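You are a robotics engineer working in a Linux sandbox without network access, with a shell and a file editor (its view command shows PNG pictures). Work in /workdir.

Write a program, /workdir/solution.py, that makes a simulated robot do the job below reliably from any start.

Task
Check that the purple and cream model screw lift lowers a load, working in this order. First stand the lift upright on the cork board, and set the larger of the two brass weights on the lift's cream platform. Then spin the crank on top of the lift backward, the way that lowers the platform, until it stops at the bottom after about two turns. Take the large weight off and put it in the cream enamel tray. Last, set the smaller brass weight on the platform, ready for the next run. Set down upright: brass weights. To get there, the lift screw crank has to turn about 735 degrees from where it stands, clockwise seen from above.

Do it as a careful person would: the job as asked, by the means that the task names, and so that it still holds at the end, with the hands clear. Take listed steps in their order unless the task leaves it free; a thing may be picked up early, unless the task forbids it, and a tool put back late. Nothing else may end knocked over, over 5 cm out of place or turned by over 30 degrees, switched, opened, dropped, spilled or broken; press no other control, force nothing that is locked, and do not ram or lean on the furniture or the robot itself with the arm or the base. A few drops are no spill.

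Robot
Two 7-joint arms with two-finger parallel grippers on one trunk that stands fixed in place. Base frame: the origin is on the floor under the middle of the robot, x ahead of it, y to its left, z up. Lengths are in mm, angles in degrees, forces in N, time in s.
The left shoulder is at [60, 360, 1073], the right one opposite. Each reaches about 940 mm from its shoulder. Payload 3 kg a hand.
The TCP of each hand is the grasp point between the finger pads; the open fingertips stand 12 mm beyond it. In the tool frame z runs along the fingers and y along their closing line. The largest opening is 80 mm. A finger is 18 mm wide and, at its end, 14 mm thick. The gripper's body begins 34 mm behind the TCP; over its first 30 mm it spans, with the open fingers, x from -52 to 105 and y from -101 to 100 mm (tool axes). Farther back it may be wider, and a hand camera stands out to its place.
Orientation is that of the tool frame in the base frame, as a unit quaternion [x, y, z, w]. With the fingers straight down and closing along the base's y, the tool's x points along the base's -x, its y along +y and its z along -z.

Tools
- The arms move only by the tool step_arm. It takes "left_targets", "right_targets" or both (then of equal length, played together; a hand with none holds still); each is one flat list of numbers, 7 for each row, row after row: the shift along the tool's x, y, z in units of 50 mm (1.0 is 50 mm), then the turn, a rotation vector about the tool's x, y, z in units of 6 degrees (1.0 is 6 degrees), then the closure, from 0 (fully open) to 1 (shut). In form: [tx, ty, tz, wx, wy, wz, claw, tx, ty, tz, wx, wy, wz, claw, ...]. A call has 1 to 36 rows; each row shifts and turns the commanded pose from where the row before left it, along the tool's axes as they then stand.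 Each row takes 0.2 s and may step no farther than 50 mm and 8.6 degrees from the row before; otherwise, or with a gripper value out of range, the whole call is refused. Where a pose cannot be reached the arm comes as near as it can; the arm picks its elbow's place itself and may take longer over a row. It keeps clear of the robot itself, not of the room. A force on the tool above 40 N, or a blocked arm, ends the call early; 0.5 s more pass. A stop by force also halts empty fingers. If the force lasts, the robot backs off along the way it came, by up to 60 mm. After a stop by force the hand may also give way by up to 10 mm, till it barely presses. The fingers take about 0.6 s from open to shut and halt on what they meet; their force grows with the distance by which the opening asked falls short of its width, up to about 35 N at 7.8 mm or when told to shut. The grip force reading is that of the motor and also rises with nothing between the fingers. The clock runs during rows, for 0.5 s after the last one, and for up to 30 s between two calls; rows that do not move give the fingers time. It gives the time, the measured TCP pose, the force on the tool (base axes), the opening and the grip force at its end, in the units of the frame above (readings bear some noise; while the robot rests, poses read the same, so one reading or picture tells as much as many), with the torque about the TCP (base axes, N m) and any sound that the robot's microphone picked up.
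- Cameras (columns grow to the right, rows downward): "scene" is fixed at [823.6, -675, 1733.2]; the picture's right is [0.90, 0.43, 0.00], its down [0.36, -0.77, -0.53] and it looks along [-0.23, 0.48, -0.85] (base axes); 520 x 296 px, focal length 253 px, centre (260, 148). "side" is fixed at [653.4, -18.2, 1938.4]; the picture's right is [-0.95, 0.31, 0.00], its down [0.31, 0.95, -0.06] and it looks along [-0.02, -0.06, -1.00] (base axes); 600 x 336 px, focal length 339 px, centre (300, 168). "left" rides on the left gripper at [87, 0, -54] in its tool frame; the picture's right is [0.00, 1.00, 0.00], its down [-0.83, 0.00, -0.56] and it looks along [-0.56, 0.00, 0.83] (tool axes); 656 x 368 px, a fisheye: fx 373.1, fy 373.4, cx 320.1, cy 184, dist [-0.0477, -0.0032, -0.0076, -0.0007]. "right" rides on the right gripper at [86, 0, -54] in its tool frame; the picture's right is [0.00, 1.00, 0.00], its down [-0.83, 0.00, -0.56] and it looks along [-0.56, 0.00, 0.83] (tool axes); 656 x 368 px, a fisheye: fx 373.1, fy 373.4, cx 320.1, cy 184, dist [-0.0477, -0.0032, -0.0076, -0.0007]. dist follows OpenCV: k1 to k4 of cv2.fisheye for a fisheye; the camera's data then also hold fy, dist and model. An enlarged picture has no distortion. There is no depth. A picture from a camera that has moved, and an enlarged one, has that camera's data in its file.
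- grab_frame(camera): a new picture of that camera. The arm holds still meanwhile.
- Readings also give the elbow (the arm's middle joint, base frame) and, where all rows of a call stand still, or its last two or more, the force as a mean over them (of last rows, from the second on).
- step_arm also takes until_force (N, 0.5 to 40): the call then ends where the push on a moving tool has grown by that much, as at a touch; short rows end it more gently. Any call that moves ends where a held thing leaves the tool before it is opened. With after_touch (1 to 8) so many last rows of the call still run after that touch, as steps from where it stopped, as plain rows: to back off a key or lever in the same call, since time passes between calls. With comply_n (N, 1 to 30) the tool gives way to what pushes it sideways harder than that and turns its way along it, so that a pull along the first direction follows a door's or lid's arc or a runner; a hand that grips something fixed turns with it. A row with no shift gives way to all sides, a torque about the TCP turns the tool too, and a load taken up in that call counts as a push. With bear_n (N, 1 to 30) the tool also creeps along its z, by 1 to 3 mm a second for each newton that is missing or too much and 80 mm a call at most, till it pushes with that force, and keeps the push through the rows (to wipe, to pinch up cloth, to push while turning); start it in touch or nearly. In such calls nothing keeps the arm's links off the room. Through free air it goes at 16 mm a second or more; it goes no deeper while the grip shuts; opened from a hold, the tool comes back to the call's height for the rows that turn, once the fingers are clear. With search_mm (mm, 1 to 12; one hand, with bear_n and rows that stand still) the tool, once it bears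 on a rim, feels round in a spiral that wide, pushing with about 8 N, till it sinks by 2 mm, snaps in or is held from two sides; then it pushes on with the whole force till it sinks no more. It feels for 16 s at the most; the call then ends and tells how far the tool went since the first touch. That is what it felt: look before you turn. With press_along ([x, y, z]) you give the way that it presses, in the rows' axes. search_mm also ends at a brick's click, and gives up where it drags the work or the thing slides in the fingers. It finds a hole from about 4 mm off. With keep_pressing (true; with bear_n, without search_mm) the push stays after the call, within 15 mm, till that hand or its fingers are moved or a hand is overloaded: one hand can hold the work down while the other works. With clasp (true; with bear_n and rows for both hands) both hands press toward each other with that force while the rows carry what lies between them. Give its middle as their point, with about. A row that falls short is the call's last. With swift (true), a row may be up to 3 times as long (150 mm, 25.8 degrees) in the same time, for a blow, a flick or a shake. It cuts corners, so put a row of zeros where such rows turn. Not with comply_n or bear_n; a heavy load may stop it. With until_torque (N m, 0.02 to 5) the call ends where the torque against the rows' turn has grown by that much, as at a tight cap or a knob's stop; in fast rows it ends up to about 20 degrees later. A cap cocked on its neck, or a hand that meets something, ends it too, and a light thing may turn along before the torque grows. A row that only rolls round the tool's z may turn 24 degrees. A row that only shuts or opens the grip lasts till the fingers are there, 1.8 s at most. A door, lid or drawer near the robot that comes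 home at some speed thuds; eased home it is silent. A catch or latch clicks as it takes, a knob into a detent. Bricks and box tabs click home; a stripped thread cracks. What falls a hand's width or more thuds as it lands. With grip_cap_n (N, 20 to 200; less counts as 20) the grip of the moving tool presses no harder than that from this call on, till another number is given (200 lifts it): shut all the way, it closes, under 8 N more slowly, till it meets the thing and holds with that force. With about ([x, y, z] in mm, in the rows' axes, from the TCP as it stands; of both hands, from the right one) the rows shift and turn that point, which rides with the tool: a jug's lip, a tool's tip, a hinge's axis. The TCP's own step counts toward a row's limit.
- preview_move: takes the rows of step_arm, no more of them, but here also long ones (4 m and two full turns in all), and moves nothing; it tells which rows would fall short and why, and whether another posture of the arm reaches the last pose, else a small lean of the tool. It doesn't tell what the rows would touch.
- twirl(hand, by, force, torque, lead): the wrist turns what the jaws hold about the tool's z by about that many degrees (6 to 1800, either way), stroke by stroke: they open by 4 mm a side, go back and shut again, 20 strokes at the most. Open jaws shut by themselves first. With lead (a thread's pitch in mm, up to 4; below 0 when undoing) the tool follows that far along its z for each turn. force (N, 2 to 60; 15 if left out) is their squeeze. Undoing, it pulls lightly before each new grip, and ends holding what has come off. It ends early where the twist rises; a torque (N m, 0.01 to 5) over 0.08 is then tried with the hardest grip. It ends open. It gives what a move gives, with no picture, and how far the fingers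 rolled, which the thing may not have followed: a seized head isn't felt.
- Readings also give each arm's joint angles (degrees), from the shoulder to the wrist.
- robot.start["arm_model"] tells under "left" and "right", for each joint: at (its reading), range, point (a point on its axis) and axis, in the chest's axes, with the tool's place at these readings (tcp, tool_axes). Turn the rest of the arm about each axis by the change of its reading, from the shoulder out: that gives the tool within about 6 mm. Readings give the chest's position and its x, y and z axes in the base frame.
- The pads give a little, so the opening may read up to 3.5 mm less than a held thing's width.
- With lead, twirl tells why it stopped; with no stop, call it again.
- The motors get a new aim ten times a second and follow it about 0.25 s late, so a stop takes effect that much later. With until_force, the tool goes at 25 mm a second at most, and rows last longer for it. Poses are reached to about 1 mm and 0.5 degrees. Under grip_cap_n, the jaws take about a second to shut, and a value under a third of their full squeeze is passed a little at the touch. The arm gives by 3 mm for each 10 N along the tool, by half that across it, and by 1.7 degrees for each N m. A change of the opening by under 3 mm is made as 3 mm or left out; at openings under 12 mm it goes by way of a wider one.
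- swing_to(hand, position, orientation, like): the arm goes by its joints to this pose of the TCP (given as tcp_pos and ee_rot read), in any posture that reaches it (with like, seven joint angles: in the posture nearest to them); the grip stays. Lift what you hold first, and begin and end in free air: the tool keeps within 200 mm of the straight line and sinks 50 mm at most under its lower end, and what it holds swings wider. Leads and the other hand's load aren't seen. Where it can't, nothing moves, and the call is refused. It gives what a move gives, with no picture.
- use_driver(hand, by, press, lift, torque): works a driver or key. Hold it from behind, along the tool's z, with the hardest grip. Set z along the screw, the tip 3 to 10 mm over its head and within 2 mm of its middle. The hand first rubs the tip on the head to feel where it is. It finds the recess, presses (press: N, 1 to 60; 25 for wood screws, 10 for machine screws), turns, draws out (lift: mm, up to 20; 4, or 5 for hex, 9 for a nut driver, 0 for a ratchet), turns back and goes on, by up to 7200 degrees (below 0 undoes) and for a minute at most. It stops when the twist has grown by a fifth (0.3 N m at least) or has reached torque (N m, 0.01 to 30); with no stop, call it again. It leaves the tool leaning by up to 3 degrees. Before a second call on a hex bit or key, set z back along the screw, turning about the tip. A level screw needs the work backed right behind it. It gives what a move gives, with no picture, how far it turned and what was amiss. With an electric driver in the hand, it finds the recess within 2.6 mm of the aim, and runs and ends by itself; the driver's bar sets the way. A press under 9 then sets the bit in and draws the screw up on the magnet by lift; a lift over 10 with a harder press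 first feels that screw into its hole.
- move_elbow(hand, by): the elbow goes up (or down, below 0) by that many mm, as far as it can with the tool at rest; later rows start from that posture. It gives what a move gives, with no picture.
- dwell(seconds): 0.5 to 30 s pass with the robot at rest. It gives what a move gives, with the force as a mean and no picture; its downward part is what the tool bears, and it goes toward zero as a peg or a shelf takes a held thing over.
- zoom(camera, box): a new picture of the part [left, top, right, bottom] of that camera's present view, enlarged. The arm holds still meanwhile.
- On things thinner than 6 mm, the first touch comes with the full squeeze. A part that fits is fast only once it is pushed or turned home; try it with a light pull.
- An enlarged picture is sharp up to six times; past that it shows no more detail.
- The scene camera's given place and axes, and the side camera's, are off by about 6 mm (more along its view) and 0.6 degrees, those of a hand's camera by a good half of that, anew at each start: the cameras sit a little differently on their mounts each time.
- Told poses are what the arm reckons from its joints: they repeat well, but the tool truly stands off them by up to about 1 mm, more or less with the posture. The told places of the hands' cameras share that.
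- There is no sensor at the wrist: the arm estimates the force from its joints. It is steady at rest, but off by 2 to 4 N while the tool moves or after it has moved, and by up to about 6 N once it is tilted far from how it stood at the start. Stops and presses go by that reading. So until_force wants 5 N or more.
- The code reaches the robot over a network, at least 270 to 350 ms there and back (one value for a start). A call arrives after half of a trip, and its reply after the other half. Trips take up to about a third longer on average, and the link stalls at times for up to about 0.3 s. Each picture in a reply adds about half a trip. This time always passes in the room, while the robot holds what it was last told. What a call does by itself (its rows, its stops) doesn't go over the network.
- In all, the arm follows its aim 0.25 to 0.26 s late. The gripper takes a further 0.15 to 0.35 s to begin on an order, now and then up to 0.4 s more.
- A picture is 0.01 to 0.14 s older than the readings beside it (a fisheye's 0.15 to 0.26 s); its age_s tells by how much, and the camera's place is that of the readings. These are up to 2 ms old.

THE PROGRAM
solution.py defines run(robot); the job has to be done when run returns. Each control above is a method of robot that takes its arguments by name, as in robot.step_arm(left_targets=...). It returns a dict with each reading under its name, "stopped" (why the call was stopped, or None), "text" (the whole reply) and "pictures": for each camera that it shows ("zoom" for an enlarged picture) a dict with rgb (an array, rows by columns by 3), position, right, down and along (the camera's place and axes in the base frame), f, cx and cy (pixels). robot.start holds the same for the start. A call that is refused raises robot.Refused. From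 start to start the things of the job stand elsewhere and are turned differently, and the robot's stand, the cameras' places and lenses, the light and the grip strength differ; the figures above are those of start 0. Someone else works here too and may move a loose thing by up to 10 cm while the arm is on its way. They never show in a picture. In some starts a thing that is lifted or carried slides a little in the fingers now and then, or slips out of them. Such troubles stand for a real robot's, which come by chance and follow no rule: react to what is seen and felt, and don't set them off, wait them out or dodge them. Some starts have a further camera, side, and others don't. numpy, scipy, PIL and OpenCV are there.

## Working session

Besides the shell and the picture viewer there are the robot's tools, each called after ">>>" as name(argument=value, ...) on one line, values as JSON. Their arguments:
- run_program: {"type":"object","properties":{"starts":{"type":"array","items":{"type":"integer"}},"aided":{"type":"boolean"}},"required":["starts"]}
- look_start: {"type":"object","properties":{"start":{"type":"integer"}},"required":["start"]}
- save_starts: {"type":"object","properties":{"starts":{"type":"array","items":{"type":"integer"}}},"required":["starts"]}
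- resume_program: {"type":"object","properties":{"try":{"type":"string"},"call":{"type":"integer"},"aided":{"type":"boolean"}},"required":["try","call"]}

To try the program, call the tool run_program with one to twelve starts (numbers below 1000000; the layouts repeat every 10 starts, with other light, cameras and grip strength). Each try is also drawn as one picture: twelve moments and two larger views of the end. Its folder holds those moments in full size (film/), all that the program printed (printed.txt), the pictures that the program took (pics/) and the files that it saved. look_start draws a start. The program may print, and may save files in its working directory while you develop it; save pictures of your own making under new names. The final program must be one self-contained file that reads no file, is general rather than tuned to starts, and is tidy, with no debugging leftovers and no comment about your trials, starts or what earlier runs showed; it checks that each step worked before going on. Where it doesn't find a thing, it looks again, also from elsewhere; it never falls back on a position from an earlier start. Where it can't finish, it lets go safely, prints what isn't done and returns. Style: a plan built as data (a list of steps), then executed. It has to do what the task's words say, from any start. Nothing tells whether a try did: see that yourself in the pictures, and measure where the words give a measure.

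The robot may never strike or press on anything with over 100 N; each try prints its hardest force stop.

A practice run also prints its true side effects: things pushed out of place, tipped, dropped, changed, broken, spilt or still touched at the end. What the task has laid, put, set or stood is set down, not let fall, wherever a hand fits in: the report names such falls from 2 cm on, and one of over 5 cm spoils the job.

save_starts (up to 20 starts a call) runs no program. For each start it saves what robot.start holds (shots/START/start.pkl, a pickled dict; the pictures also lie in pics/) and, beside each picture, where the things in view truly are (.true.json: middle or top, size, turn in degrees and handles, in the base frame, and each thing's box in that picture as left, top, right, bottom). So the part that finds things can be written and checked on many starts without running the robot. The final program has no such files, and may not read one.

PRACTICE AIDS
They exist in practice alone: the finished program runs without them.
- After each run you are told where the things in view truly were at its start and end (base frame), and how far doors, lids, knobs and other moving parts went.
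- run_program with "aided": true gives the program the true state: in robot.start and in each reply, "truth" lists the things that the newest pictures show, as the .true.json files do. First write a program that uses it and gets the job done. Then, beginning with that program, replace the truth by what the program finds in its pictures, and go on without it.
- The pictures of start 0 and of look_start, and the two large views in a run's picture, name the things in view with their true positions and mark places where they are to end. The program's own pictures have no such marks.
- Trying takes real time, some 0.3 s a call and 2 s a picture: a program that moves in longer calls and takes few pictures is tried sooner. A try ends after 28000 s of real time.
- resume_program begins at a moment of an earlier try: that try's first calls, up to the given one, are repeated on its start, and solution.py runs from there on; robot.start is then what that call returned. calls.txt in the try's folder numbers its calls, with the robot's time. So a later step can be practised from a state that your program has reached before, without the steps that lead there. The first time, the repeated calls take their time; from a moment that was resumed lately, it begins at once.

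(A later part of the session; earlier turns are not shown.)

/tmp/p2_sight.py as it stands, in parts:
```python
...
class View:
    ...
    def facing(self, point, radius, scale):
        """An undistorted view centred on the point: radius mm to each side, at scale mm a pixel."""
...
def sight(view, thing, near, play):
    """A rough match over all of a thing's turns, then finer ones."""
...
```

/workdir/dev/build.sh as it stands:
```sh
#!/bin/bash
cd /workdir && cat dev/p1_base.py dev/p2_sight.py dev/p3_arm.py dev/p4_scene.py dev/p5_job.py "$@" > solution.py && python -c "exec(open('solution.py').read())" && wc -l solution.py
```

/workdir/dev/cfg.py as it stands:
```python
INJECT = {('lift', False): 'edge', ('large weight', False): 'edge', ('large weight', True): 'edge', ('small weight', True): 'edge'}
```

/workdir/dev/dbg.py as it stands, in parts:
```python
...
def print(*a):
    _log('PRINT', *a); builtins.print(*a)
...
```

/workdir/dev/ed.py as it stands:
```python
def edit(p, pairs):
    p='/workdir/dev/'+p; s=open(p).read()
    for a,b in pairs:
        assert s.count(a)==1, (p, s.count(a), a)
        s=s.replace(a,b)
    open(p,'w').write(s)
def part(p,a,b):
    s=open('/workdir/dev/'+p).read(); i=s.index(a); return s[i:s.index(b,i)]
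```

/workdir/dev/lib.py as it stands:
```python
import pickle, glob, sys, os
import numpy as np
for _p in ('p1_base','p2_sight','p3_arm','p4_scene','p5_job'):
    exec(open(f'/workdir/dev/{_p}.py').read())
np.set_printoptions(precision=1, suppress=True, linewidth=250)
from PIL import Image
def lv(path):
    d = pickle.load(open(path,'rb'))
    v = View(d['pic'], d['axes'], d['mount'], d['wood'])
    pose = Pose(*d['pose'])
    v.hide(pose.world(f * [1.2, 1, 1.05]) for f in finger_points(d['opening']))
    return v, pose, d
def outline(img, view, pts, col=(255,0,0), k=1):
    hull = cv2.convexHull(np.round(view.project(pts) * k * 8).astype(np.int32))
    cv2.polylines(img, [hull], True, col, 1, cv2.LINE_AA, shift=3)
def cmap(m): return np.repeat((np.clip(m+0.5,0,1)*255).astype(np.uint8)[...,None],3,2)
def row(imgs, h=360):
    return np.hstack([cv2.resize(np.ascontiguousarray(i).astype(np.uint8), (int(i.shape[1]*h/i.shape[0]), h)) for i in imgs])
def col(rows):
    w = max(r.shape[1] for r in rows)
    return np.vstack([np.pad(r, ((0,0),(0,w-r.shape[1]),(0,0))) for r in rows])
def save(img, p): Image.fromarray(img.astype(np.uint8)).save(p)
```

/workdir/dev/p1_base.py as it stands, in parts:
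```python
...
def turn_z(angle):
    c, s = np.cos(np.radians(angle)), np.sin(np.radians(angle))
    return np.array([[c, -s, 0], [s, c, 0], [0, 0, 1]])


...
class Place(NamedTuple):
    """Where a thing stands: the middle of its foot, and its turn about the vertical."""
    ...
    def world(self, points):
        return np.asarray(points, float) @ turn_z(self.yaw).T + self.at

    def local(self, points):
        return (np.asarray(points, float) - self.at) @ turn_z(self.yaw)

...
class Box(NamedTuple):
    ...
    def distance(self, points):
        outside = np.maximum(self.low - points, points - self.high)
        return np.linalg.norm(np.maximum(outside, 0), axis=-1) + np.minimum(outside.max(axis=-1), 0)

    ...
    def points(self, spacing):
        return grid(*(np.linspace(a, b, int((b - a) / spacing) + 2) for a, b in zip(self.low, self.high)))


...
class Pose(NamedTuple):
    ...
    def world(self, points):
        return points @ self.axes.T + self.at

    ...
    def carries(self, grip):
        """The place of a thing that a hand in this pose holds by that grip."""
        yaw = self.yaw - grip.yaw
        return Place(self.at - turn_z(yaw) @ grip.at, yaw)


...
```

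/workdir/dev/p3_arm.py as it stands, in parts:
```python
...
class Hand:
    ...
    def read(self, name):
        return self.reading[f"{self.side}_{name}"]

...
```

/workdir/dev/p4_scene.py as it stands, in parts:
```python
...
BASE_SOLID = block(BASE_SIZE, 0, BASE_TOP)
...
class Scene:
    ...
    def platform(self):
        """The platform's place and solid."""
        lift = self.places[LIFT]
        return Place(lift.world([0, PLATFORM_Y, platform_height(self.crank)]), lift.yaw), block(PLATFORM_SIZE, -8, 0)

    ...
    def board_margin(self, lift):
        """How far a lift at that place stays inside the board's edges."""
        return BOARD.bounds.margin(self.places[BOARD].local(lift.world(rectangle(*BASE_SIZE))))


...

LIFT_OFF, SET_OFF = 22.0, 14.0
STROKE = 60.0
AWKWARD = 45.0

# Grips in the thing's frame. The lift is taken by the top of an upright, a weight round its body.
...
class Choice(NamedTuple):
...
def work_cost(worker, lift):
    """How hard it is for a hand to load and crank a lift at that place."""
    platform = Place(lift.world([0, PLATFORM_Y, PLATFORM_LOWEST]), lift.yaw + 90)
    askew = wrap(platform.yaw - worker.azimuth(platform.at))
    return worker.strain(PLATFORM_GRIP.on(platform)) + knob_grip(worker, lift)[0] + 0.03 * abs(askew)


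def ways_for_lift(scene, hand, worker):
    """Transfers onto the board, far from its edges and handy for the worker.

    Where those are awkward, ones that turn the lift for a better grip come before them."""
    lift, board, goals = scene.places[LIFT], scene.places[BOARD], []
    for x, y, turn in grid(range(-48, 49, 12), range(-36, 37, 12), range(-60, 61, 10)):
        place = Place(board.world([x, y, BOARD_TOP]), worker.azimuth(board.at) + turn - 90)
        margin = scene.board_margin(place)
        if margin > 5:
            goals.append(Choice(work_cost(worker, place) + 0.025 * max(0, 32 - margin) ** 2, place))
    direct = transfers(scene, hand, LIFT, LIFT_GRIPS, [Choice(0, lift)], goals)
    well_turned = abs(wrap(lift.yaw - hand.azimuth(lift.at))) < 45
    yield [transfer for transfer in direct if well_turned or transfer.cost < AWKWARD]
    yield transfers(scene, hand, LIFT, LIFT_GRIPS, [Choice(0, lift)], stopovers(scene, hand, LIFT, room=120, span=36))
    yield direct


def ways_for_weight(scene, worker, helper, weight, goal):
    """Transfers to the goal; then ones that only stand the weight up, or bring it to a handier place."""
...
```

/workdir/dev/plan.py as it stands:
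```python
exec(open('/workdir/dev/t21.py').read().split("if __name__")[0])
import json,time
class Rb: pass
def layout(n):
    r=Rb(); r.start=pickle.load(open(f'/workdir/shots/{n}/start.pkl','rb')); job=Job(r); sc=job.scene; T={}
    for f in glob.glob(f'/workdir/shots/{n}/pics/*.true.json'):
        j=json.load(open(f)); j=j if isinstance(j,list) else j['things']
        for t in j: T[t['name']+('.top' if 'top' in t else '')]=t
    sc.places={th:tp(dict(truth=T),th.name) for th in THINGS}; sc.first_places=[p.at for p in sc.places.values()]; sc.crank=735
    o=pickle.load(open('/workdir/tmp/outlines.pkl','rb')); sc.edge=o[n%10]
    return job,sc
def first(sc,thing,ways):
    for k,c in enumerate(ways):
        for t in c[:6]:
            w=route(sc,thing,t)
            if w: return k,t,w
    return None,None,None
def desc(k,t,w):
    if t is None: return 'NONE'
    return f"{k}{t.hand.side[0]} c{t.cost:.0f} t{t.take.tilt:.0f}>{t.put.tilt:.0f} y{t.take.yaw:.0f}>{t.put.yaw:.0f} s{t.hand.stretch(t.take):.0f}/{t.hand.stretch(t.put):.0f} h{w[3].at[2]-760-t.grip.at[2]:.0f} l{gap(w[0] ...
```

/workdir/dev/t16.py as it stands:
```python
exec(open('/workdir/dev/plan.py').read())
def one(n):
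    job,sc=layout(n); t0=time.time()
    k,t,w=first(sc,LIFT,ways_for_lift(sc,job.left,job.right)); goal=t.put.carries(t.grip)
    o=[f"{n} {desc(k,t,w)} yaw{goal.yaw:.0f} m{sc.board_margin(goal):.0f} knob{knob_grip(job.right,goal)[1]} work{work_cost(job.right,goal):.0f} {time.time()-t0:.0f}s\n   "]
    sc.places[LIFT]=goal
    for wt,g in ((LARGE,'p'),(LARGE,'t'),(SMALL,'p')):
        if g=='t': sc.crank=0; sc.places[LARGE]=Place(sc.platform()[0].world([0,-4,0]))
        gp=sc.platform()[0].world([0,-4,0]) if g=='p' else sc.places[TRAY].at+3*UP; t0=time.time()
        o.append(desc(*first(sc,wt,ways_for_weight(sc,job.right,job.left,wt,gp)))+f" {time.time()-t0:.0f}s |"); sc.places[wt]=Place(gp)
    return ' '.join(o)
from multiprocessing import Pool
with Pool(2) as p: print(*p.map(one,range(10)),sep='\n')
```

```bash
cd /workdir; python - <<'E'
exec(open('dev/ed.py').read())
edit('p4_scene.py', [
('''        margin = scene.board_margin(place)
        if margin > 5:
            goals.append(Choice(work_cost(worker, place) + 0.025 * max(0, 32 - margin) ** 2, place))
''','''        margins = [scene.board_margin(Place(place.at, place.yaw - drag)) for drag in (0, CRANK_DRAG)]
        if margins[0] > 5:
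            goals.append(Choice(work_cost(worker, place) + sum(max(0, 32 - m) ** 2 for m in margins) / 80, place))
'''),
('''LIFT_OFF, SET_OFF = 22.0, 14.0
STROKE = 60.0
AWKWARD = 45.0
''','''LIFT_OFF, SET_OFF = 22.0, 14.0  # how far a load goes straight up, and straight down
STROKE = 60.0                   # of the crank, between two grips
CRANK_DRAG = 15.0               # how far the cranking may turn the lift along
AWKWARD = 45.0                  # a cost above which the lift is first turned for a better grip
'''),
])
E
cat > dev/t30.py <<'E'
exec(open('/workdir/dev/plan.py').read())
ZONES={BOARD:(660,870,-135,15),LIFT:(560,775,80,330),TRAY:(620,875,-475,-285),LARGE:(490,800,-490,-110),SMALL:(485,740,-300,100)}
def foot(th,pl):
    b=BASE_SOLID if th is LIFT else th.bounds
    return Box(b.low,vec(*b.high[:2],1)).points(8)@turn_z(pl.yaw).T+pl.at
def one(seed):
    rng=np.random.default_rng(seed); job,sc=layout(seed%10)
    while True:
        P={}
        for th,(a,b,c,d) in ZONES.items():
            for _ in range(200):
                yaw=rng.uniform(-180,180) if th is not BOARD else 90*rng.integers(4)+rng.uniform(-16,16)
                pl=Place(vec(rng.uniform(a,b),rng.uniform(c,d),760),yaw)
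                if all((BASE_SOLID if o is LIFT else o.bounds).distance(q.local(foot(th,pl))).min()>12 for o,q in P.items()): P[th]=pl; break
        if len(P)==5: break
    sc.places=P; sc.first_places=[p.at for p in P.values()]; sc.clutter=None; sc.edge=min(foot(t,p)[:,0].min() for t,p in P.items())-rng.uniform(10,60)
    o=[f"{seed} "+' '.join(f"{t.name[:2]}{p.at[:2].round()}" for t,p in P.items())]; bad=False
    for _ in range(4):
        k,t,w=first(sc,LIFT,ways_for_lift(sc,job.left,job.right))
        if t is None: return True,' '.join(o+['LIFT NONE'])
        goal=sc.places[LIFT]=t.put.carries(t.grip); o.append(f'L{k} c{t.cost:.0f}')
        if k!=1: o.append(f"m{sc.board_margin(goal):.0f}"); break
    else: return True,' '.join(o+['LIFT LOOP'])
    for wt,g in ((LARGE,'p'),(LARGE,'t'),(SMALL,'p')):
        if g=='t':
            sc.crank=0; sc.places[LIFT]=Place(goal.at+vec(*rng.uniform(-8,12,2),0),goal.yaw-rng.uniform(5,22)); sc.places[LARGE]=Place(sc.platform()[0].world([0,-4,0]))
            if work_cost(job.right,sc.places[LIFT])>=IMPOSSIBLE: o.append('WORK IMPOSSIBLE'); bad=True
        gp=sc.platform()[0].world([0,-4,0]) if g=='p' else sc.places[TRAY].at+3*UP
        for _ in range(3):
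            k,t,w=first(sc,wt,ways_for_weight(sc,job.right,job.left,wt,gp))
            if t is None: return True,' '.join(o+[wt.name,g,'NONE'])
            o.append(f'{wt.name[0]}{g}{k} c{t.cost:.0f}'); sc.places[wt]=t.put.carries(t.grip); bad|=k>0 or t.cost>50
            if k==0: break
        else: return True,' '.join(o+['LOOP'])
    return bad,' '.join(o)
from multiprocessing import Pool
with Pool(2) as p: r=p.map(one,range(int(sys.argv[1]),int(sys.argv[2])),chunksize=2)
print(*[x for b,x in r if b],sep='\n'); print(len(r),sum(b for b,x in r))
E
time python dev/t16.py; time python dev/t30.py 0 80
```

```text
0 0l c9 t35>35 y-76>-89 s563/640 h40 l0 e0 minx672 yaw-89 m27 knob0 work1 2s
    0r c10 t27>27 y-0>2 s415/486 h60 l0 e0 minx619 4s | 0r c20 t27>27 y-2>-7 s491/600 h40 l0 e70 minx657 4s | 0r c13 t27>27 y10>2 s645/490 h40 l70 e0 minx647 4s |
1 0l c19 t28>28 y31>-9 s432/632 h28 l0 e0 minx661 yaw-9 m27 knob30 work8 2s
    0r c13 t27>27 y-6>80 s402/646 h40 l0 e70 minx602 5s | 0r c23 t27>27 y80>3 s648/649 h40 l70 e0 minx770 3s | 0r c14 t27>27 y9>80 s516/648 h28 l0 e70 minx717 4s |
2 0l c41 t42>42 y-87>-22 s550/683 h28 l0 e0 minx660 yaw-22 m14 knob50 work17 2s
    0r c15 t27>27 y6>33 s583/657 h40 l0 e70 minx785 4s | 0r c27 t27>27 y65>73 s682/575 h40 l70 e0 minx717 4s | 0r c18 t27>27 y-1>33 s569/660 h40 l0 e70 minx720 3s |
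3 0l c14 t-21>-21 y-55>-182 s596/533 h28 l0 e0 minx676 yaw-362 m31 knob5 work4 1s
    0r c12 t27>27 y-11>87 s444/570 h28 l70 e70 minx569 5s | 0r c22 t27>27 y87>-31 s573/569 h40 l70 e0 minx673 4s | 0r c13 t27>27 y25>87 s344/573 h28 l0 e70 minx497 4s |
4 0l c25 t42>42 y-19>-74 s491/671 h28 l0 e0 minx762 yaw-74 m20 knob50 work11 2s
    0r c10 t27>27 y22>18 s390/638 h28 l0 e70 minx554 5s | 0r c20 t27>27 y14>22 s641/434 h40 l70 e0 minx630 5s | 0r c12 t27>27 y36>18 s531/640 h28 l0 e70 minx614 3s |
5 0l c24 t21>21 y-145>-67 s657/677 h28 l0 e0 minx678 yaw-67 m17 knob35 work7 2s
    0r c10 t27>27 y34>24 s453/604 h28 l0 e70 minx613 4s | 0r c19 t27>27 y24>6 s607/453 h40 l70 e0 minx657 5s | 0r c11 t27>27 y33>24 s448/607 h28 l0 e70 minx556 5s |
6 0l c15 t28>28 y-59>-64 s394/639 h28 l0 e0 minx574 yaw-64 m23 knob35 work7 2s
    0r c11 t27>27 y-41>26 s433/599 h40 l0 e70 minx612 4s | 0r c21 t27>27 y26>80 s602/498 h40 l70 e0 minx636 5s | 0r c11 t27>27 y23>26 s445/602 h28 l0 e70 minx604 3s |
7 0l c14 t35>35 y-65>-76 s478/638 h28 l0 e0 minx653 yaw-76 m24 knob25 work5 2s
    0r c10 t27>27 y9>13 s574/569 h28 l0 e70 minx654 5s | 0r c20 t27>27 y13>23 s572/468 h40 l70 e0 minx654 6s | 0r c12 t27>27 y32>13 s446/572 h28 l0 e70 minx560 4s |
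8 0l c20 t42>42 y-79>-62 s539/673 h28 l0 e0 minx669 yaw-62 m24 knob35 work7 2s
    0r c10 t27>27 y-5>27 s503/600 h28 l70 e70 minx602 5s | 0r c28 t22>22 y31>-57 s614/679 h40 l70 e0 minx720 4s | 0r c12 t27>27 y7>27 s471/603 h28 l0 e70 minx674 5s |
9 0l c28 t42>42 y28>-68 s399/684 h28 l0 e0 minx644 yaw-68 m16 knob50 work9 2s
    0r c9 t27>27 y8>22 s409/633 h28 l0 e70 minx608 4s | 0r c19 t27>27 y22>-1 s636/518 h40 l70 e0 minx728 4s | 0r c11 t27>27 y33>22 s538/636 h28 l0 e70 minx637 3s |
Still running in the background as job /tmp/bash_jobs.1000/b1c2f12cf910 (pid 5297).
real	1m25.634s
user	2m14.568s
sys	0m0.364s
```

```bash
tail -n +21 /tmp/bash_jobs.1000/b1c2f12cf910/stdout | cut -c1-240
```

```text
80 0
```

```bash
cd /workdir; echo "INJECT = {('large weight', False): 'edge', ('large weight', True): 'edge', ('small weight', True): 'edge'}" > dev/cfg.py; dev/build.sh dev/dbg.py dev/inj.py dev/cfg.py
```

```text
1551 solution.py
```

>>> run_program(starts=[140,142,143,145,146,147], aided=true)

```text
start 140: the program ran to its end; ended at 635 s after 292 calls; force stops 0; side effects: none; picture: runs/012_start140/film.png
truly, at the start (base frame, mm): model screw lift middle [710.0, 232.0, 831.0], turned -76.0 degrees; cork work board top [672.0, -121.0, 768.0], turned 75.0 degrees; large brass weight middle [619.0, -361.0, 780.0], turned 64.0 degrees; lift deck top [699.0, 229.0, 798.0], turned -76.0 degrees; lift screw crank middle [753.0, 229.0, 878.0], turned to 734.8 degrees (shut 0.0, open 2160.0); enamel parts tray top [808.0, -458.0, 763.0], turned -84.0 degrees; small brass weight middle [716.0, 86.0, 778.0], turned -66.0 degrees; lift platform middle [723.0, 235.0, 797.0], slid to 16.3 (shut 0.0, open 49.0); cork work board middle [672.0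, -121.0, 764.0], turned 76.0 degrees
truly, at the end (base frame, mm): model screw lift middle [673.0, -121.0, 839.0], turned -98.0 degrees; cork work board top [672.0, -121.0, 768.0], turned 75.0 degrees; large brass weight middle [657.0, -167.0, 805.0], turned -70.0 degrees; lift deck top [662.0, -120.0, 789.0], turned -98.0 degrees; lift screw crank middle [707.0, -140.0, 886.0], turned to -0.0 degrees (shut 0.0, open 2160.0); enamel parts tray top [808.0, -458.0, 763.0], turned -84.0 degrees; small brass weight middle [716.0, 86.0, 778.0], turned -66.0 degrees
truly, parts that move: lift screw crank turns from 0 (shut) to 2160 (open) degrees: 734.8 at the start, 0 to 734.8 on the way, -0 at the end; lift platform slides from 0 (shut) to 49 (open) mm: 16.3 at the start, -0 to 16.3 on the way, -0 at the end; electric motor reversing lever turns from 0 (shut) to 28 (open) degrees: 0 at the start, 0 to 0 on the way, 0 at the end; outer terminal nut turns from 0 (shut) to 360 (open) degrees: -0 at the start, -0 to -0 on the way, -0 at the end; outer terminal nut neck slides from 0 (shut) to 1 (open) mm: 0 at the start, 0 to 0 on the way, 0 at the end; electric motor shaft turns from 0 (shut) to 360 (open) degrees: 0 at the start, 0 to 0 on the way, 0 at the end; inner terminal nut turns from 0 (shut) to 360 (open) degrees: 0 at the start, 0 to 0 on the way, 0 at the end; inner terminal nut neck slides from 0 (shut) to 1 (open) mm: 0 at the start, 0 to 0 on the way, 0 at the end
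Setback in 'set the large weight on the platform': injected drop
Setback in 'put the large weight in the tray': injected drop
Setback in 'put the large weight in the tray': there is no way to carry the large weight
Setback in 'put the large weight in the tray': there is no way to carry the large weight
Setback in 'put the large weight in the tray': there is no way to carry the large weight
Setback in 'put the large weight in the tray': there is no way to carry the large weight
Setback in 'put the large weight in the tray': there is no way to carry the large weight
Setback in 'put the large weight in the tray': there is no way to carry the large weight
Setback in 'put the large weight in the tray': there is no way to carry the large weight
Setback in 'put the large weight in the tray': there is no way to carry the large weight
Setback in 'put the large weight in the tray': there is no way to carry the large weight
Not done: put the large weight in the tray; see that the lift is still on the board; set the small weight on the platform

start 142: the program ran to its end; ended at 837 s after 397 calls; force stops 0; side effects: none; picture: runs/012_start142/film.png
truly, at the start (base frame, mm): model screw lift middle [660.0, 90.0, 831.0], turned -87.0 degrees; cork work board top [850.0, -100.0, 768.0], turned -91.0 degrees; large brass weight middle [791.0, -277.0, 780.0], turned -164.0 degrees; lift deck top [649.0, 89.0, 798.0], turned -87.0 degrees; lift screw crank middle [701.0, 79.0, 878.0], turned to 734.8 degrees (shut 0.0, open 2160.0); enamel parts tray top [717.0, -442.0, 763.0], turned -3.0 degrees; small brass weight middle [720.0, -83.0, 778.0], turned -60.0 degrees; lift platform middle [673.0, 91.0, 797.0], slid to 16.3 (shut 0.0, open 49.0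); enamel parts tray middle [717.0, -442.0, 772.0], turned -1.0 degrees
truly, at the end (base frame, mm): model screw lift middle [847.0, -107.0, 839.0], turned -24.0 degrees; cork work board top [850.0, -101.0, 768.0], turned -91.0 degrees; large brass weight middle [716.0, -443.0, 784.0], turned 143.0 degrees; lift deck top [843.0, -117.0, 789.0], turned -24.0 degrees; lift screw crank middle [875.0, -78.0, 886.0], turned to -0.0 degrees (shut 0.0, open 2160.0); enamel parts tray top [717.0, -442.0, 763.0], turned -3.0 degrees; small brass weight middle [842.0, -120.0, 807.0], turned -6.0 degrees; enamel parts tray middle [717.0, -442.0, 772.0], turned -1.0 degrees
truly, parts that move: lift screw crank turns from 0 (shut) to 2160 (open) degrees: 734.8 at the start, -0 to 734.8 on the way, -0 at the end; lift platform slides from 0 (shut) to 49 (open) mm: 16.3 at the start, -0 to 16.3 on the way, -0 at the end; electric motor shaft turns from 0 (shut) to 360 (open) degrees: 0 at the start, 0 to 0 on the way, 0 at the end; electric motor reversing lever turns from 0 (shut) to 28 (open) degrees: 0 at the start, 0 to 0 on the way, 0 at the end; outer terminal nut neck slides from 0 (shut) to 1 (open) mm: 0 at the start, 0 to 0 on the way, 0 at the end; outer terminal nut turns from 0 (shut) to 360 (open) degrees: -0 at the start, -0 to -0 on the way, -0 at the end; inner terminal nut neck slides from 0 (shut) to 1 (open) mm: 0 at the start, 0 to 0 on the way, 0 at the end; nickel motor brake lever turns from 0 (shut) to 20 (open) degrees: -0 at the start, -0 to -0 on the way, -0 at the end
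Setback in 'set the large weight on the platform': injected drop
Setback in 'set the large weight on the platform': the large weight did not come to rest where it should
Setback in 'set the large weight on the platform': the large weight did not come to rest where it should
Setback in 'put the large weight in the tray': injected drop
Setback in 'set the small weight on the platform': injected drop
All steps are done.

start 143: the program ran to its end; ended at 721 s after 336 calls; force stops 0; side effects: none; picture: runs/012_start143/film.png
truly, at the start (base frame, mm): model screw lift middle [676.0, 264.0, 831.0], turned 125.0 degrees; cork work board top [689.0, -26.0, 768.0], turned -175.0 degrees; large brass weight middle [638.0, -477.0, 780.0], turned -139.0 degrees; lift deck top [685.0, 270.0, 798.0], turned 125.0 degrees; lift screw crank middle [635.0, 251.0, 878.0], turned to 734.8 degrees (shut 0.0, open 2160.0); enamel parts tray top [766.0, -295.0, 763.0], turned -140.0 degrees; small brass weight middle [497.0, -158.0, 778.0], turned -141.0 degrees; lift platform middle [665.0, 256.0, 797.0], slid to 16.3 (shut 0.0, open 49.0); electric motor shaft middle [834.0, 293.0, 792.0], turned to 0.0 degrees (shut 0.0, open 360.0); medium perforated strip middle [765.0, 450.0, 761.0], turned -86.0 degrees; electric motor middle [846.0, 265.0, 792.0], turned -90.0 degrees; electric motor reversing lever middle [842.0, 221.0, 799.0], turned to 0.0 degrees (shut 0.0, open 28.0); cork work board middle [689.0, -26.0, 764.0], turned -174.0 degrees; nickel motor reversing lever middle [949.0, 270.0, 856.0], turned to -0.0 degrees (shut 0.0, open 24.0); nickel motor brake lever middle [926.0, 279.0, 808.0], turned to -0.0 degrees (shut 0.0, open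 20.0); brown motor brake lever middle [935.0, 347.0, 808.0], turned to -0.0 degrees (shut 0.0, open 20.0)
truly, at the end (base frame, mm): model screw lift middle [675.0, -30.0, 839.0], turned -8.0 degrees; cork work board top [689.0, -26.0, 768.0], turned -175.0 degrees; large brass weight middle [767.0, -297.0, 784.0], turned 125.0 degrees; lift deck top [674.0, -41.0, 789.0], turned -8.0 degrees; lift screw crank middle [694.0, 5.0, 886.0], turned to -0.0 degrees (shut 0.0, open 2160.0); enamel parts tray top [766.0, -295.0, 763.0], turned -139.0 degrees; small brass weight middle [675.0, -43.0, 807.0], turned -73.0 degrees; enamel parts tray middle [766.0, -295.0, 772.0], turned -137.0 degrees; medium perforated strip middle [765.0, 450.0, 761.0], turned -86.0 degrees
truly, parts that move: lift screw crank turns from 0 (shut) to 2160 (open) degrees: 734.8 at the start, -0 to 735 on the way, -0 at the end; lift platform slides from 0 (shut) to 49 (open) mm: 16.3 at the start, -0 to 16.3 on the way, -0 at the end; electric motor shaft turns from 0 (shut) to 360 (open) degrees: 0 at the start, 0 to 0 on the way, 0 at the end; electric motor reversing lever turns from 0 (shut) to 28 (open) degrees: 0 at the start, 0 to 0 on the way, 0 at the end; nickel motor reversing lever turns from 0 (shut) to 24 (open) degrees: -0 at the start, -0 to -0 on the way, -0 at the end; nickel motor brake lever turns from 0 (shut) to 20 (open) degrees: -0 at the start, -0 to -0 on the way, -0 at the end; brown motor brake lever turns from 0 (shut) to 20 (open) degrees: -0 at the start, -0 to -0 on the way, -0 at the end; outer terminal nut turns from 0 (shut) to 360 (open) degrees: -0 at the start, -0 to -0 on the way, -0 at the end
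Setback in 'set the large weight on the platform': injected drop
Setback in 'put the large weight in the tray': injected drop
Setback in 'set the small weight on the platform': injected drop
All steps are done.

start 145: the program ran to its end; ended at 724 s after 345 calls; force stops 0; side effects: none; picture: runs/012_start145/film.png
truly, at the start (base frame, mm): model screw lift middle [678.0, 186.0, 831.0], turned -145.0 degrees; cork work board top [799.0, -39.0, 768.0], turned -174.0 degrees; large brass weight middle [613.0, -132.0, 780.0], turned 143.0 degrees; lift deck top [672.0, 195.0, 798.0], turned -145.0 degrees; lift screw crank middle [690.0, 145.0, 878.0], turned to 734.8 degrees (shut 0.0, open 2160.0); enamel parts tray top [657.0, -418.0, 763.0], turned 113.0 degrees; small brass weight middle [556.0, -33.0, 778.0], turned -83.0 degrees; lift platform middle [685.0, 175.0, 797.0], slid to 16.3 (shut 0.0, open 49.0); enamel parts tray middle [657.0, -418.0, 772.0], turned 115.0 degrees; electric motor reversing lever middle [842.0, 271.0, 799.0], turned to 0.0 degrees (shut 0.0, open 28.0)
truly, at the end (base frame, mm): model screw lift middle [776.0, -33.0, 839.0], turned -77.0 degrees; cork work board top [799.0, -40.0, 768.0], turned -174.0 degrees; large brass weight middle [656.0, -418.0, 784.0], turned -168.0 degrees; lift deck top [766.0, -35.0, 789.0], turned -77.0 degrees; lift screw crank middle [815.0, -37.0, 886.0], turned to -0.0 degrees (shut 0.0, open 2160.0); enamel parts tray top [657.0, -418.0, 763.0], turned 113.0 degrees; small brass weight middle [764.0, -37.0, 807.0], turned -116.0 degrees; enamel parts tray middle [657.0, -418.0, 772.0], turned 115.0 degrees
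truly, parts that move: lift screw crank turns from 0 (shut) to 2160 (open) degrees: 734.8 at the start, -0 to 735.4 on the way, -0 at the end; lift platform slides from 0 (shut) to 49 (open) mm: 16.3 at the start, -0 to 16.3 on the way, -0 at the end; electric motor reversing lever turns from 0 (shut) to 28 (open) degrees: 0 at the start, 0 to 0 on the way, 0 at the end; electric motor shaft turns from 0 (shut) to 360 (open) degrees: 0 at the start, 0 to 0 on the way, 0 at the end; smooth black clockwork motor drive shaft turns from 0 (shut) to 360 (open) degrees: 0 at the start, 0 to 0 on the way, 0 at the end; outer terminal nut turns from 0 (shut) to 360 (open) degrees: -0 at the start, -0 to -0 on the way, -0 at the end; outer terminal nut neck slides from 0 (shut) to 1 (open) mm: 0 at the start, 0 to 0 on the way, 0 at the end; nickel motor reversing lever turns from 0 (shut) to 24 (open) degrees: -0 at the start, -0 to -0 on the way, -0 at the end
Setback in 'set the large weight on the platform': injected drop
Setback in 'set the large weight on the platform': the large weight did not come to rest where it should
Setback in 'put the large weight in the tray': injected drop
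Setback in 'set the small weight on the platform': injected drop
All steps are done.

start 146: the program ran to its end; ended at 771 s after 375 calls; force stops 0; side effects: none; picture: runs/012_start146/film.png
truly, at the start (base frame, mm): model screw lift middle [574.0, 268.0, 831.0], turned -59.0 degrees; cork work board top [760.0, -13.0, 768.0], turned -84.0 degrees; large brass weight middle [612.0, -297.0, 780.0], turned 75.0 degrees; lift deck top [565.0, 262.0, 798.0], turned -59.0 degrees; lift screw crank middle [616.0, 277.0, 878.0], turned to 734.8 degrees (shut 0.0, open 2160.0); enamel parts tray top [636.0, -398.0, 763.0], turned -173.0 degrees; small brass weight middle [604.0, -129.0, 778.0], turned 64.0 degrees; lift platform middle [585.0, 275.0, 797.0], slid to 16.3 (shut 0.0, open 49.0); medium perforated strip middle [765.0, 450.0, 761.0], turned -86.0 degrees; electric motor shaft middle [834.0, 293.0, 792.0], turned to 0.0 degrees (shut 0.0, open 360.0); enamel parts tray middle [636.0, -398.0, 772.0], turned -171.0 degrees; electric motor reversing lever middle [842.0, 221.0, 799.0], turned to 0.0 degrees (shut 0.0, open 28.0); electric motor middle [847.0, 265.0, 792.0], turned -90.0 degrees
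truly, at the end (base frame, mm): model screw lift middle [761.0, -23.0, 839.0], turned -76.0 degrees; cork work board top [760.0, -13.0, 768.0], turned -84.0 degrees; large brass weight middle [636.0, -401.0, 784.0], turned -51.0 degrees; lift deck top [750.0, -26.0, 789.0], turned -76.0 degrees; lift screw crank middle [800.0, -27.0, 886.0], turned to 0.0 degrees (shut 0.0, open 2160.0); enamel parts tray top [636.0, -398.0, 763.0], turned -173.0 degrees; small brass weight middle [747.0, -28.0, 807.0], turned 37.0 degrees; enamel parts tray middle [636.0, -398.0, 772.0], turned -171.0 degrees; medium perforated strip middle [765.0, 450.0, 761.0], turned -86.0 degrees
truly, parts that move: lift screw crank turns from 0 (shut) to 2160 (open) degrees: 734.8 at the start, -0 to 734.8 on the way, 0 at the end; lift platform slides from 0 (shut) to 49 (open) mm: 16.3 at the start, -0 to 16.3 on the way, -0 at the end; electric motor shaft turns from 0 (shut) to 360 (open) degrees: 0 at the start, 0 to 0 on the way, 0 at the end; electric motor reversing lever turns from 0 (shut) to 28 (open) degrees: 0 at the start, 0 to 0 on the way, 0 at the end; outer terminal nut turns from 0 (shut) to 360 (open) degrees: -0 at the start, -0 to -0 on the way, -0 at the end; outer terminal nut neck slides from 0 (shut) to 1 (open) mm: 0 at the start, 0 to 0 on the way, 0 at the end; smooth black clockwork motor drive shaft turns from 0 (shut) to 360 (open) degrees: 0 at the start, 0 to 0 on the way, 0 at the end; inner terminal nut turns from 0 (shut) to 360 (open) degrees: 0 at the start, 0 to 0 on the way, 0 at the end
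Setback in 'set the large weight on the platform': injected drop
Setback in 'set the large weight on the platform': the right hand did not arrive (stopped in row 6 (right hand): the held thing left the tool; the commanded pose is now the measured one)
Setback in 'set the large weight on the platform': the large weight is no longer where it was
Setback in 'put the large weight in the tray': the right hand did not arrive (stopped in row 10 (right hand): the held thing left the tool; the commanded pose is now the measured one)
Setback in 'set the small weight on the platform': the right hand did not arrive (stopped in row 6 (right hand): the held thing left the tool; the commanded pose is now the measured one)
Setback in 'set the small weight on the platform': the small weight has slid in the fingers
All steps are done.

start 147: the program ran to its end; ended at 734 s after 356 calls; force stops 0; side effects: none; picture: runs/012_start147/film.png
truly, at the start (base frame, mm): model screw lift middle [653.0, 229.0, 831.0], turned -65.0 degrees; cork work board top [736.0, -59.0, 768.0], turned 86.0 degrees; large brass weight middle [777.0, -244.0, 780.0], turned -37.0 degrees; lift deck top [643.0, 224.0, 798.0], turned -65.0 degrees; lift screw crank middle [695.0, 234.0, 878.0], turned to 734.8 degrees (shut 0.0, open 2160.0); enamel parts tray top [667.0, -409.0, 763.0], turned -50.0 degrees; small brass weight middle [560.0, -42.0, 778.0], turned -88.0 degrees; lift platform middle [665.0, 234.0, 797.0], slid to 16.3 (shut 0.0, open 49.0); enamel parts tray middle [667.0, -409.0, 772.0], turned -48.0 degrees; cork work board middle [736.0, -59.0, 764.0], turned 87.0 degrees
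truly, at the end (base frame, mm): model screw lift middle [751.0, -37.0, 839.0], turned -103.0 degrees; cork work board top [736.0, -59.0, 768.0], turned 86.0 degrees; large brass weight middle [668.0, -408.0, 784.0], turned -176.0 degrees; lift deck top [740.0, -35.0, 789.0], turned -103.0 degrees; lift screw crank middle [784.0, -59.0, 886.0], turned to -0.0 degrees (shut 0.0, open 2160.0); enamel parts tray top [667.0, -409.0, 763.0], turned -50.0 degrees; small brass weight middle [737.0, -35.0, 807.0], turned -132.0 degrees; enamel parts tray middle [667.0, -409.0, 772.0], turned -48.0 degrees
truly, parts that move: lift screw crank turns from 0 (shut) to 2160 (open) degrees: 734.8 at the start, -0 to 736.4 on the way, -0 at the end; lift platform slides from 0 (shut) to 49 (open) mm: 16.3 at the start, -0 to 16.4 on the way, -0 at the end; electric motor reversing lever turns from 0 (shut) to 28 (open) degrees: 0 at the start, 0 to 0 on the way, 0 at the end; outer terminal nut turns from 0 (shut) to 360 (open) degrees: -0 at the start, -0 to -0 on the way, -0 at the end; outer terminal nut neck slides from 0 (shut) to 1 (open) mm: 0 at the start, 0 to 0 on the way, 0 at the end; electric motor shaft turns from 0 (shut) to 360 (open) degrees: 0 at the start, 0 to 0 on the way, 0 at the end; nickel motor reversing lever turns from 0 (shut) to 24 (open) degrees: -0 at the start, -0 to -0 on the way, -0 at the end; nickel motor brake lever turns from 0 (shut) to 20 (open) degrees: -0 at the start, -0 to -0 on the way, -0 at the end
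Setback in 'set the large weight on the platform': the right hand did not arrive (stopped in row 4 (right hand): the held thing left the tool; the commanded pose is now the measured one)
Setback in 'put the large weight in the tray': the right hand did not arrive (stopped in row 8 (right hand): the held thing left the tool; the commanded pose is now the measured one)
Setback in 'put the large weight in the tray': the right hand did not arrive (stopped in row 6 (right hand): the held thing left the tool; the commanded pose is now the measured one)
Setback in 'put the large weight in the tray': the right hand did not arrive (stopped in row 7 (right hand): the held thing left the tool; the commanded pose is now the measured one)
Setback in 'put the large weight in the tray': the right hand did not arrive (stopped in row 6 (right hand): the held thing left the tool; the commanded pose is now the measured one)
Setback in 'set the small weight on the platform': the right hand did not arrive (stopped in row 10 (right hand): the held thing left the tool; the commanded pose is now the measured one)
All steps are done.
```

```bash
cd /workdir; n=$(grep -n "INJECT" runs/012_start140/log.txt | tail -1 | cut -d: -f1); sed -n "$((n-2)),$((n+20))p" runs/012_start140/log.txt | grep -v "sight\|fit_lift" | cut -c1-200; echo; n=$(grep -n "did not come to rest" runs/012_start145/log.txt | head -1 | cut -d: -f1); sed -n "$((n-32)),$((n+12))p" runs/012_start145/log.txt | grep -v "sight\|fit_lift\|route" | cut -c1-220
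```

```text
[211  453.8]   sag large weight 0.77 [ 0.  0. -4.]
[212  456.2]    TRUTH large brass weight [659.0, -118.0, 830.0] -> [659.0, -157.0, 821.0] -69.0 tilt 1
[212  456.2] INJECT ([ 659.5 -156.7  819. ] -2.4 26.7) edge
[213  458.1]    TRUTH large brass weight [659.0, -157.0, 821.0] -> [658.0, -164.0, 807.0] -64.0 tilt 17
[215  461.1]    TRUTH large brass weight [658.0, -164.0, 807.0] -> [657.0, -167.0, 805.0] -70.0 tilt 21
[216  462.9]    arm right 3 {} stop: - [646.3, -155.9, 844.9] F [-1.4, -1.7, 0.6] o 0.0 J [ 14  28   0 121 -62   9  77] 
[216  462.9] PRINT Setback in 'put the large weight in the tray': injected drop
[216  462.9] stand_clear 
[217  464.4]    arm right 3 {} stop: - [646.3, -156.0, 844.9] F [-1.3, -1.8, 0.6] o 0.0 J [ 14  28   0 121 -62   9  77] 
[221  471.3]   find  right tray -> ([ 810.5 -456.1  760. ] 98.5) 
[226  478.8]   find  right large weight -> ([ 664.2 -165.   780.3] 132.2) 3.2s
[226  478.8]   transfers -> [] 
[226  478.8]   transfers -> [] 
[226  478.8]   transfers -> [] 
[226  478.8]   transfers -> [] 
[226  478.8]   transfers -> [] 
[226  478.8]   transfers -> [] 
[226  478.8]   transfers -> [] 
[226  478.8]   transfers -> [] 
[226  478.8] PRINT Setback in 'put the large weight in the tray': there is no way to carry the large weight
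[226  478.8] stand_clear 

[ 64  129.3]    arm right 3 {} stop: - [708.6, -70.5, 864.3] F [0.9, -1.1, 1.0] o 0.0 J [ 50  40 -25 105  50  15 -36] 
[ 64  129.3] PRINT Setback in 'set the large weight on the platform': injected drop
[ 64  129.3] stand_clear 
[ 65  130.8]    arm right 3 {} stop: - [708.6, -70.5, 864.3] F [0.8, -1.1, 1.0] o 0.0 J [ 50  40 -25 105  50  15 -36] 
[ 70  141.8]   crank_travel -> 734.50 
[ 70  141.8]   find  right lift -> ([777.8 -40.  767.6] -66.2) 
[ 74  148.9]   find  right large weight -> ([647.2 -54.4 760. ] -134.0) 5.5s
[ 74  148.9]   transfers -> [] 
[ 74  148.9]   transfers -> [] 
[ 74  148.9]   transfers -> [] 
[ 74  148.9]   transfers -> [15.8] 
[ 77  162.7] carry  large weight T15.8 left g([ 0.  0. 18.] 0.0 18.0) take([647.2 -54.4 778. ] -134.0 18.0) put([660. 150. 778.] 52.4 -46.0) z806
[ 79  168.5]   confirm large weight(lying1) 0.47 [6. 6. 0.]
[ 80  172.2]    arm left 4 {'until_force': 10} stop: - [659.7, -42.1, 829.4] F [1.4, -1.3, 1.1] o 44.1 J [  25   51    7   78   14   56 -113] 
[ 81  172.2]   confirm large weight(lying1) 0.46 [6. 6. 0.]
[ 82  175.9]    arm left 4 {'until_force': 10} stop: - [646.8, -54.7, 778.4] F [-0.3, 0.7, 1.6] o 44.1 J [  27   56    6   77   15   53 -113] 
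[ 83  175.9]   confirm large weight(lying1) 0.56 [6. 6. 0.]
[ 84  179.2]    arm left 3 {} stop: - [647.1, -54.5, 778.7] F [-0.2, 0.7, 1.7] o 31.3 J [  27   56    6   77   15   53 -113] 
[ 85  180.7]    TRUTH large brass weight [641.0, -60.0, 776.0] -> [642.0, -60.0, 797.0] -45.0 tilt 90
[ 86  180.7]   sag large weight(lying1) 0.77 [ 0.  0. -6.]
[ 87  186.4]    TRUTH large brass weight [642.0, -60.0, 797.0] -> [617.0, 47.0, 799.0] 64.0 tilt 122
[ 88  191.3]    TRUTH large brass weight [617.0, 47.0, 799.0] -> [659.0, 149.0, 795.0] 168.0 tilt 157
[ 90  195.0]    TRUTH large brass weight [660.0, 149.0, 795.0] -> [659.0, 149.0, 781.0] 168.0 tilt 157
[ 90  195.0]    arm left 15 {'until_force': 6.0} stop: stopped in row 9 (left hand): the force on the tool changed by as much as w [660.0, 149.7, 791.8] F [-1.2, -1.4, -2.8] o 31.3 J [ 25  54 -22  83  56  83  33] 
[ 91  196.4]    arm left 9 {'until_force': 6.0} stop: stopped in row 3 (left hand): the force on the tool changed by as much as w [660.0, 149.8, 791.8] F [-1.1, -1.5, -2.5] o 31.3 J [ 25  54 -22  83  56  83  33] 
[ 92  197.8]    arm left 9 {'until_force': 6.0} stop: stopped in row 3 (left hand): the force on the tool changed by as much as w [660.1, 150.0, 791.8] F [-0.9, -1.7, -2.7] o 31.3 J [ 25  54 -21  83  56  84  33] 
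[ 93  199.2]    arm left 3 {} stop: - [660.1, 150.0, 791.8] F [-1.1, -1.6, -2.5] o 31.3 J [ 25  54 -21  83  56  84  33] 
[ 94  207.3]    TRUTH large brass weight [660.0, 149.0, 781.0] -> [636.0, -38.0, 799.0] -15.0 tilt 101
[ 95  209.6]    TRUTH large brass weight [636.0, -38.0, 799.0] -> [639.0, -61.0, 786.0] -43.0 tilt 93
[ 95  209.6] PRINT Setback in 'set the large weight on the platform': the large weight did not come to rest where it should
[ 95  209.6] stand_clear 
[ 96  211.0]    arm left 3 {} stop: - [646.3, -53.3, 791.9] F [0.4, 0.3, -1.9] o 31.3 J [  25   54    9   78   13   53 -112] 
[ 97  213.2]    TRUTH large brass weight [639.0, -61.0, 787.0] -> [640.0, -61.0, 776.0] -43.0 tilt 93
[ 97  213.2]    arm left 36 {'until_force': 6.0} stop: stopped in row 7 (left hand): the force on the tool changed by as much as w [646.7, -53.6, 781.6] F [0.1, 0.0, -0.7] o 31.3 J [  25   55    9   78   13   53 -112] 
[ 98  214.9]    TRUTH large brass weight [640.0, -61.0, 776.0] -> [640.0, -61.0, 776.0] -45.0 tilt 90
[103  226.0]   crank_travel -> 734.00 
[103  226.0]   find  right lift -> ([779.1 -40.2 767.8] -66.3) 
[107  232.4]   find  right large weight -> ([642.8 -57.9 760. ] 45.5) 3.6s
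[107  232.4]   transfers -> [] 
[107  232.4]   transfers -> [] 
```

```bash
cd /workdir; ls runs/012_start140/c22*.pkl; cat > /tmp/a.py <<'E'
exec(open('dev/lib.py').read())
vs=[lv(f'runs/012_start140/c{n}.pkl') for n in (224,226)]
for z in (781,785,789):
  for post in (LARGE,*LARGE.toppled,SMALL):
    print(z,[ (round(s.score,2), s.place.at.round(1)[:2], s.place.yaw) for s in (sight(v[0],post,vec(659,-160,z),35) for v in vs)])
save(row([v[0].facing(vec(657,-167,805),60,0.3).image for v in vs],400),'/tmp/o.png')
E
python /tmp/a.py
```

```text
runs/012_start140/c221.pkl
runs/012_start140/c224.pkl
runs/012_start140/c226.pkl
runs/012_start140/c229.pkl
781 [(0.55, array([ 660.5, -166. ]), 0.0), (0.65, array([ 659.4, -164.3]), 0.0)]
781 [(0.74, array([ 662.2, -166. ]), np.float64(139.0)), (0.69, array([ 665.4, -164.4]), np.float64(125.5))]
781 [(0.75, array([ 661.5, -165.2]), np.float64(141.0)), (0.7, array([ 661.9, -162. ]), np.float64(-135.5))]
781 [(0.51, array([ 663. , -157.6]), 0.0), (0.62, array([ 666.4, -159.6]), 0.0)]
785 [(0.56, array([ 657.6, -165.1]), 0.0), (0.64, array([ 657.2, -166.3]), 0.0)]
785 [(0.73, array([ 659.7, -165.2]), np.float64(134.0)), (0.67, array([ 663.4, -166.6]), np.float64(127.5))]
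785 [(0.76, array([ 658.6, -164.6]), np.float64(143.0)), (0.69, array([ 660. , -163.1]), np.float64(-131.5))]
785 [(0.51, array([ 659.9, -157.7]), 0.0), (0.63, array([ 664.1, -161.6]), 0.0)]
789 [(0.56, array([ 654.7, -164.1]), 0.0), (0.62, array([ 654.9, -168.2]), 0.0)]
789 [(0.71, array([ 657.3, -164.3]), np.float64(130.0)), (0.66, array([ 661.4, -168.8]), np.float64(129.0))]
789 [(0.76, array([ 655.6, -163.9]), np.float64(147.0)), (0.66, array([ 657.4, -166. ]), np.float64(-133.0))]
789 [(0.51, array([ 657.3, -157.5]), 0.0), (0.64, array([ 662.4, -163.5]), 0.0)]
```

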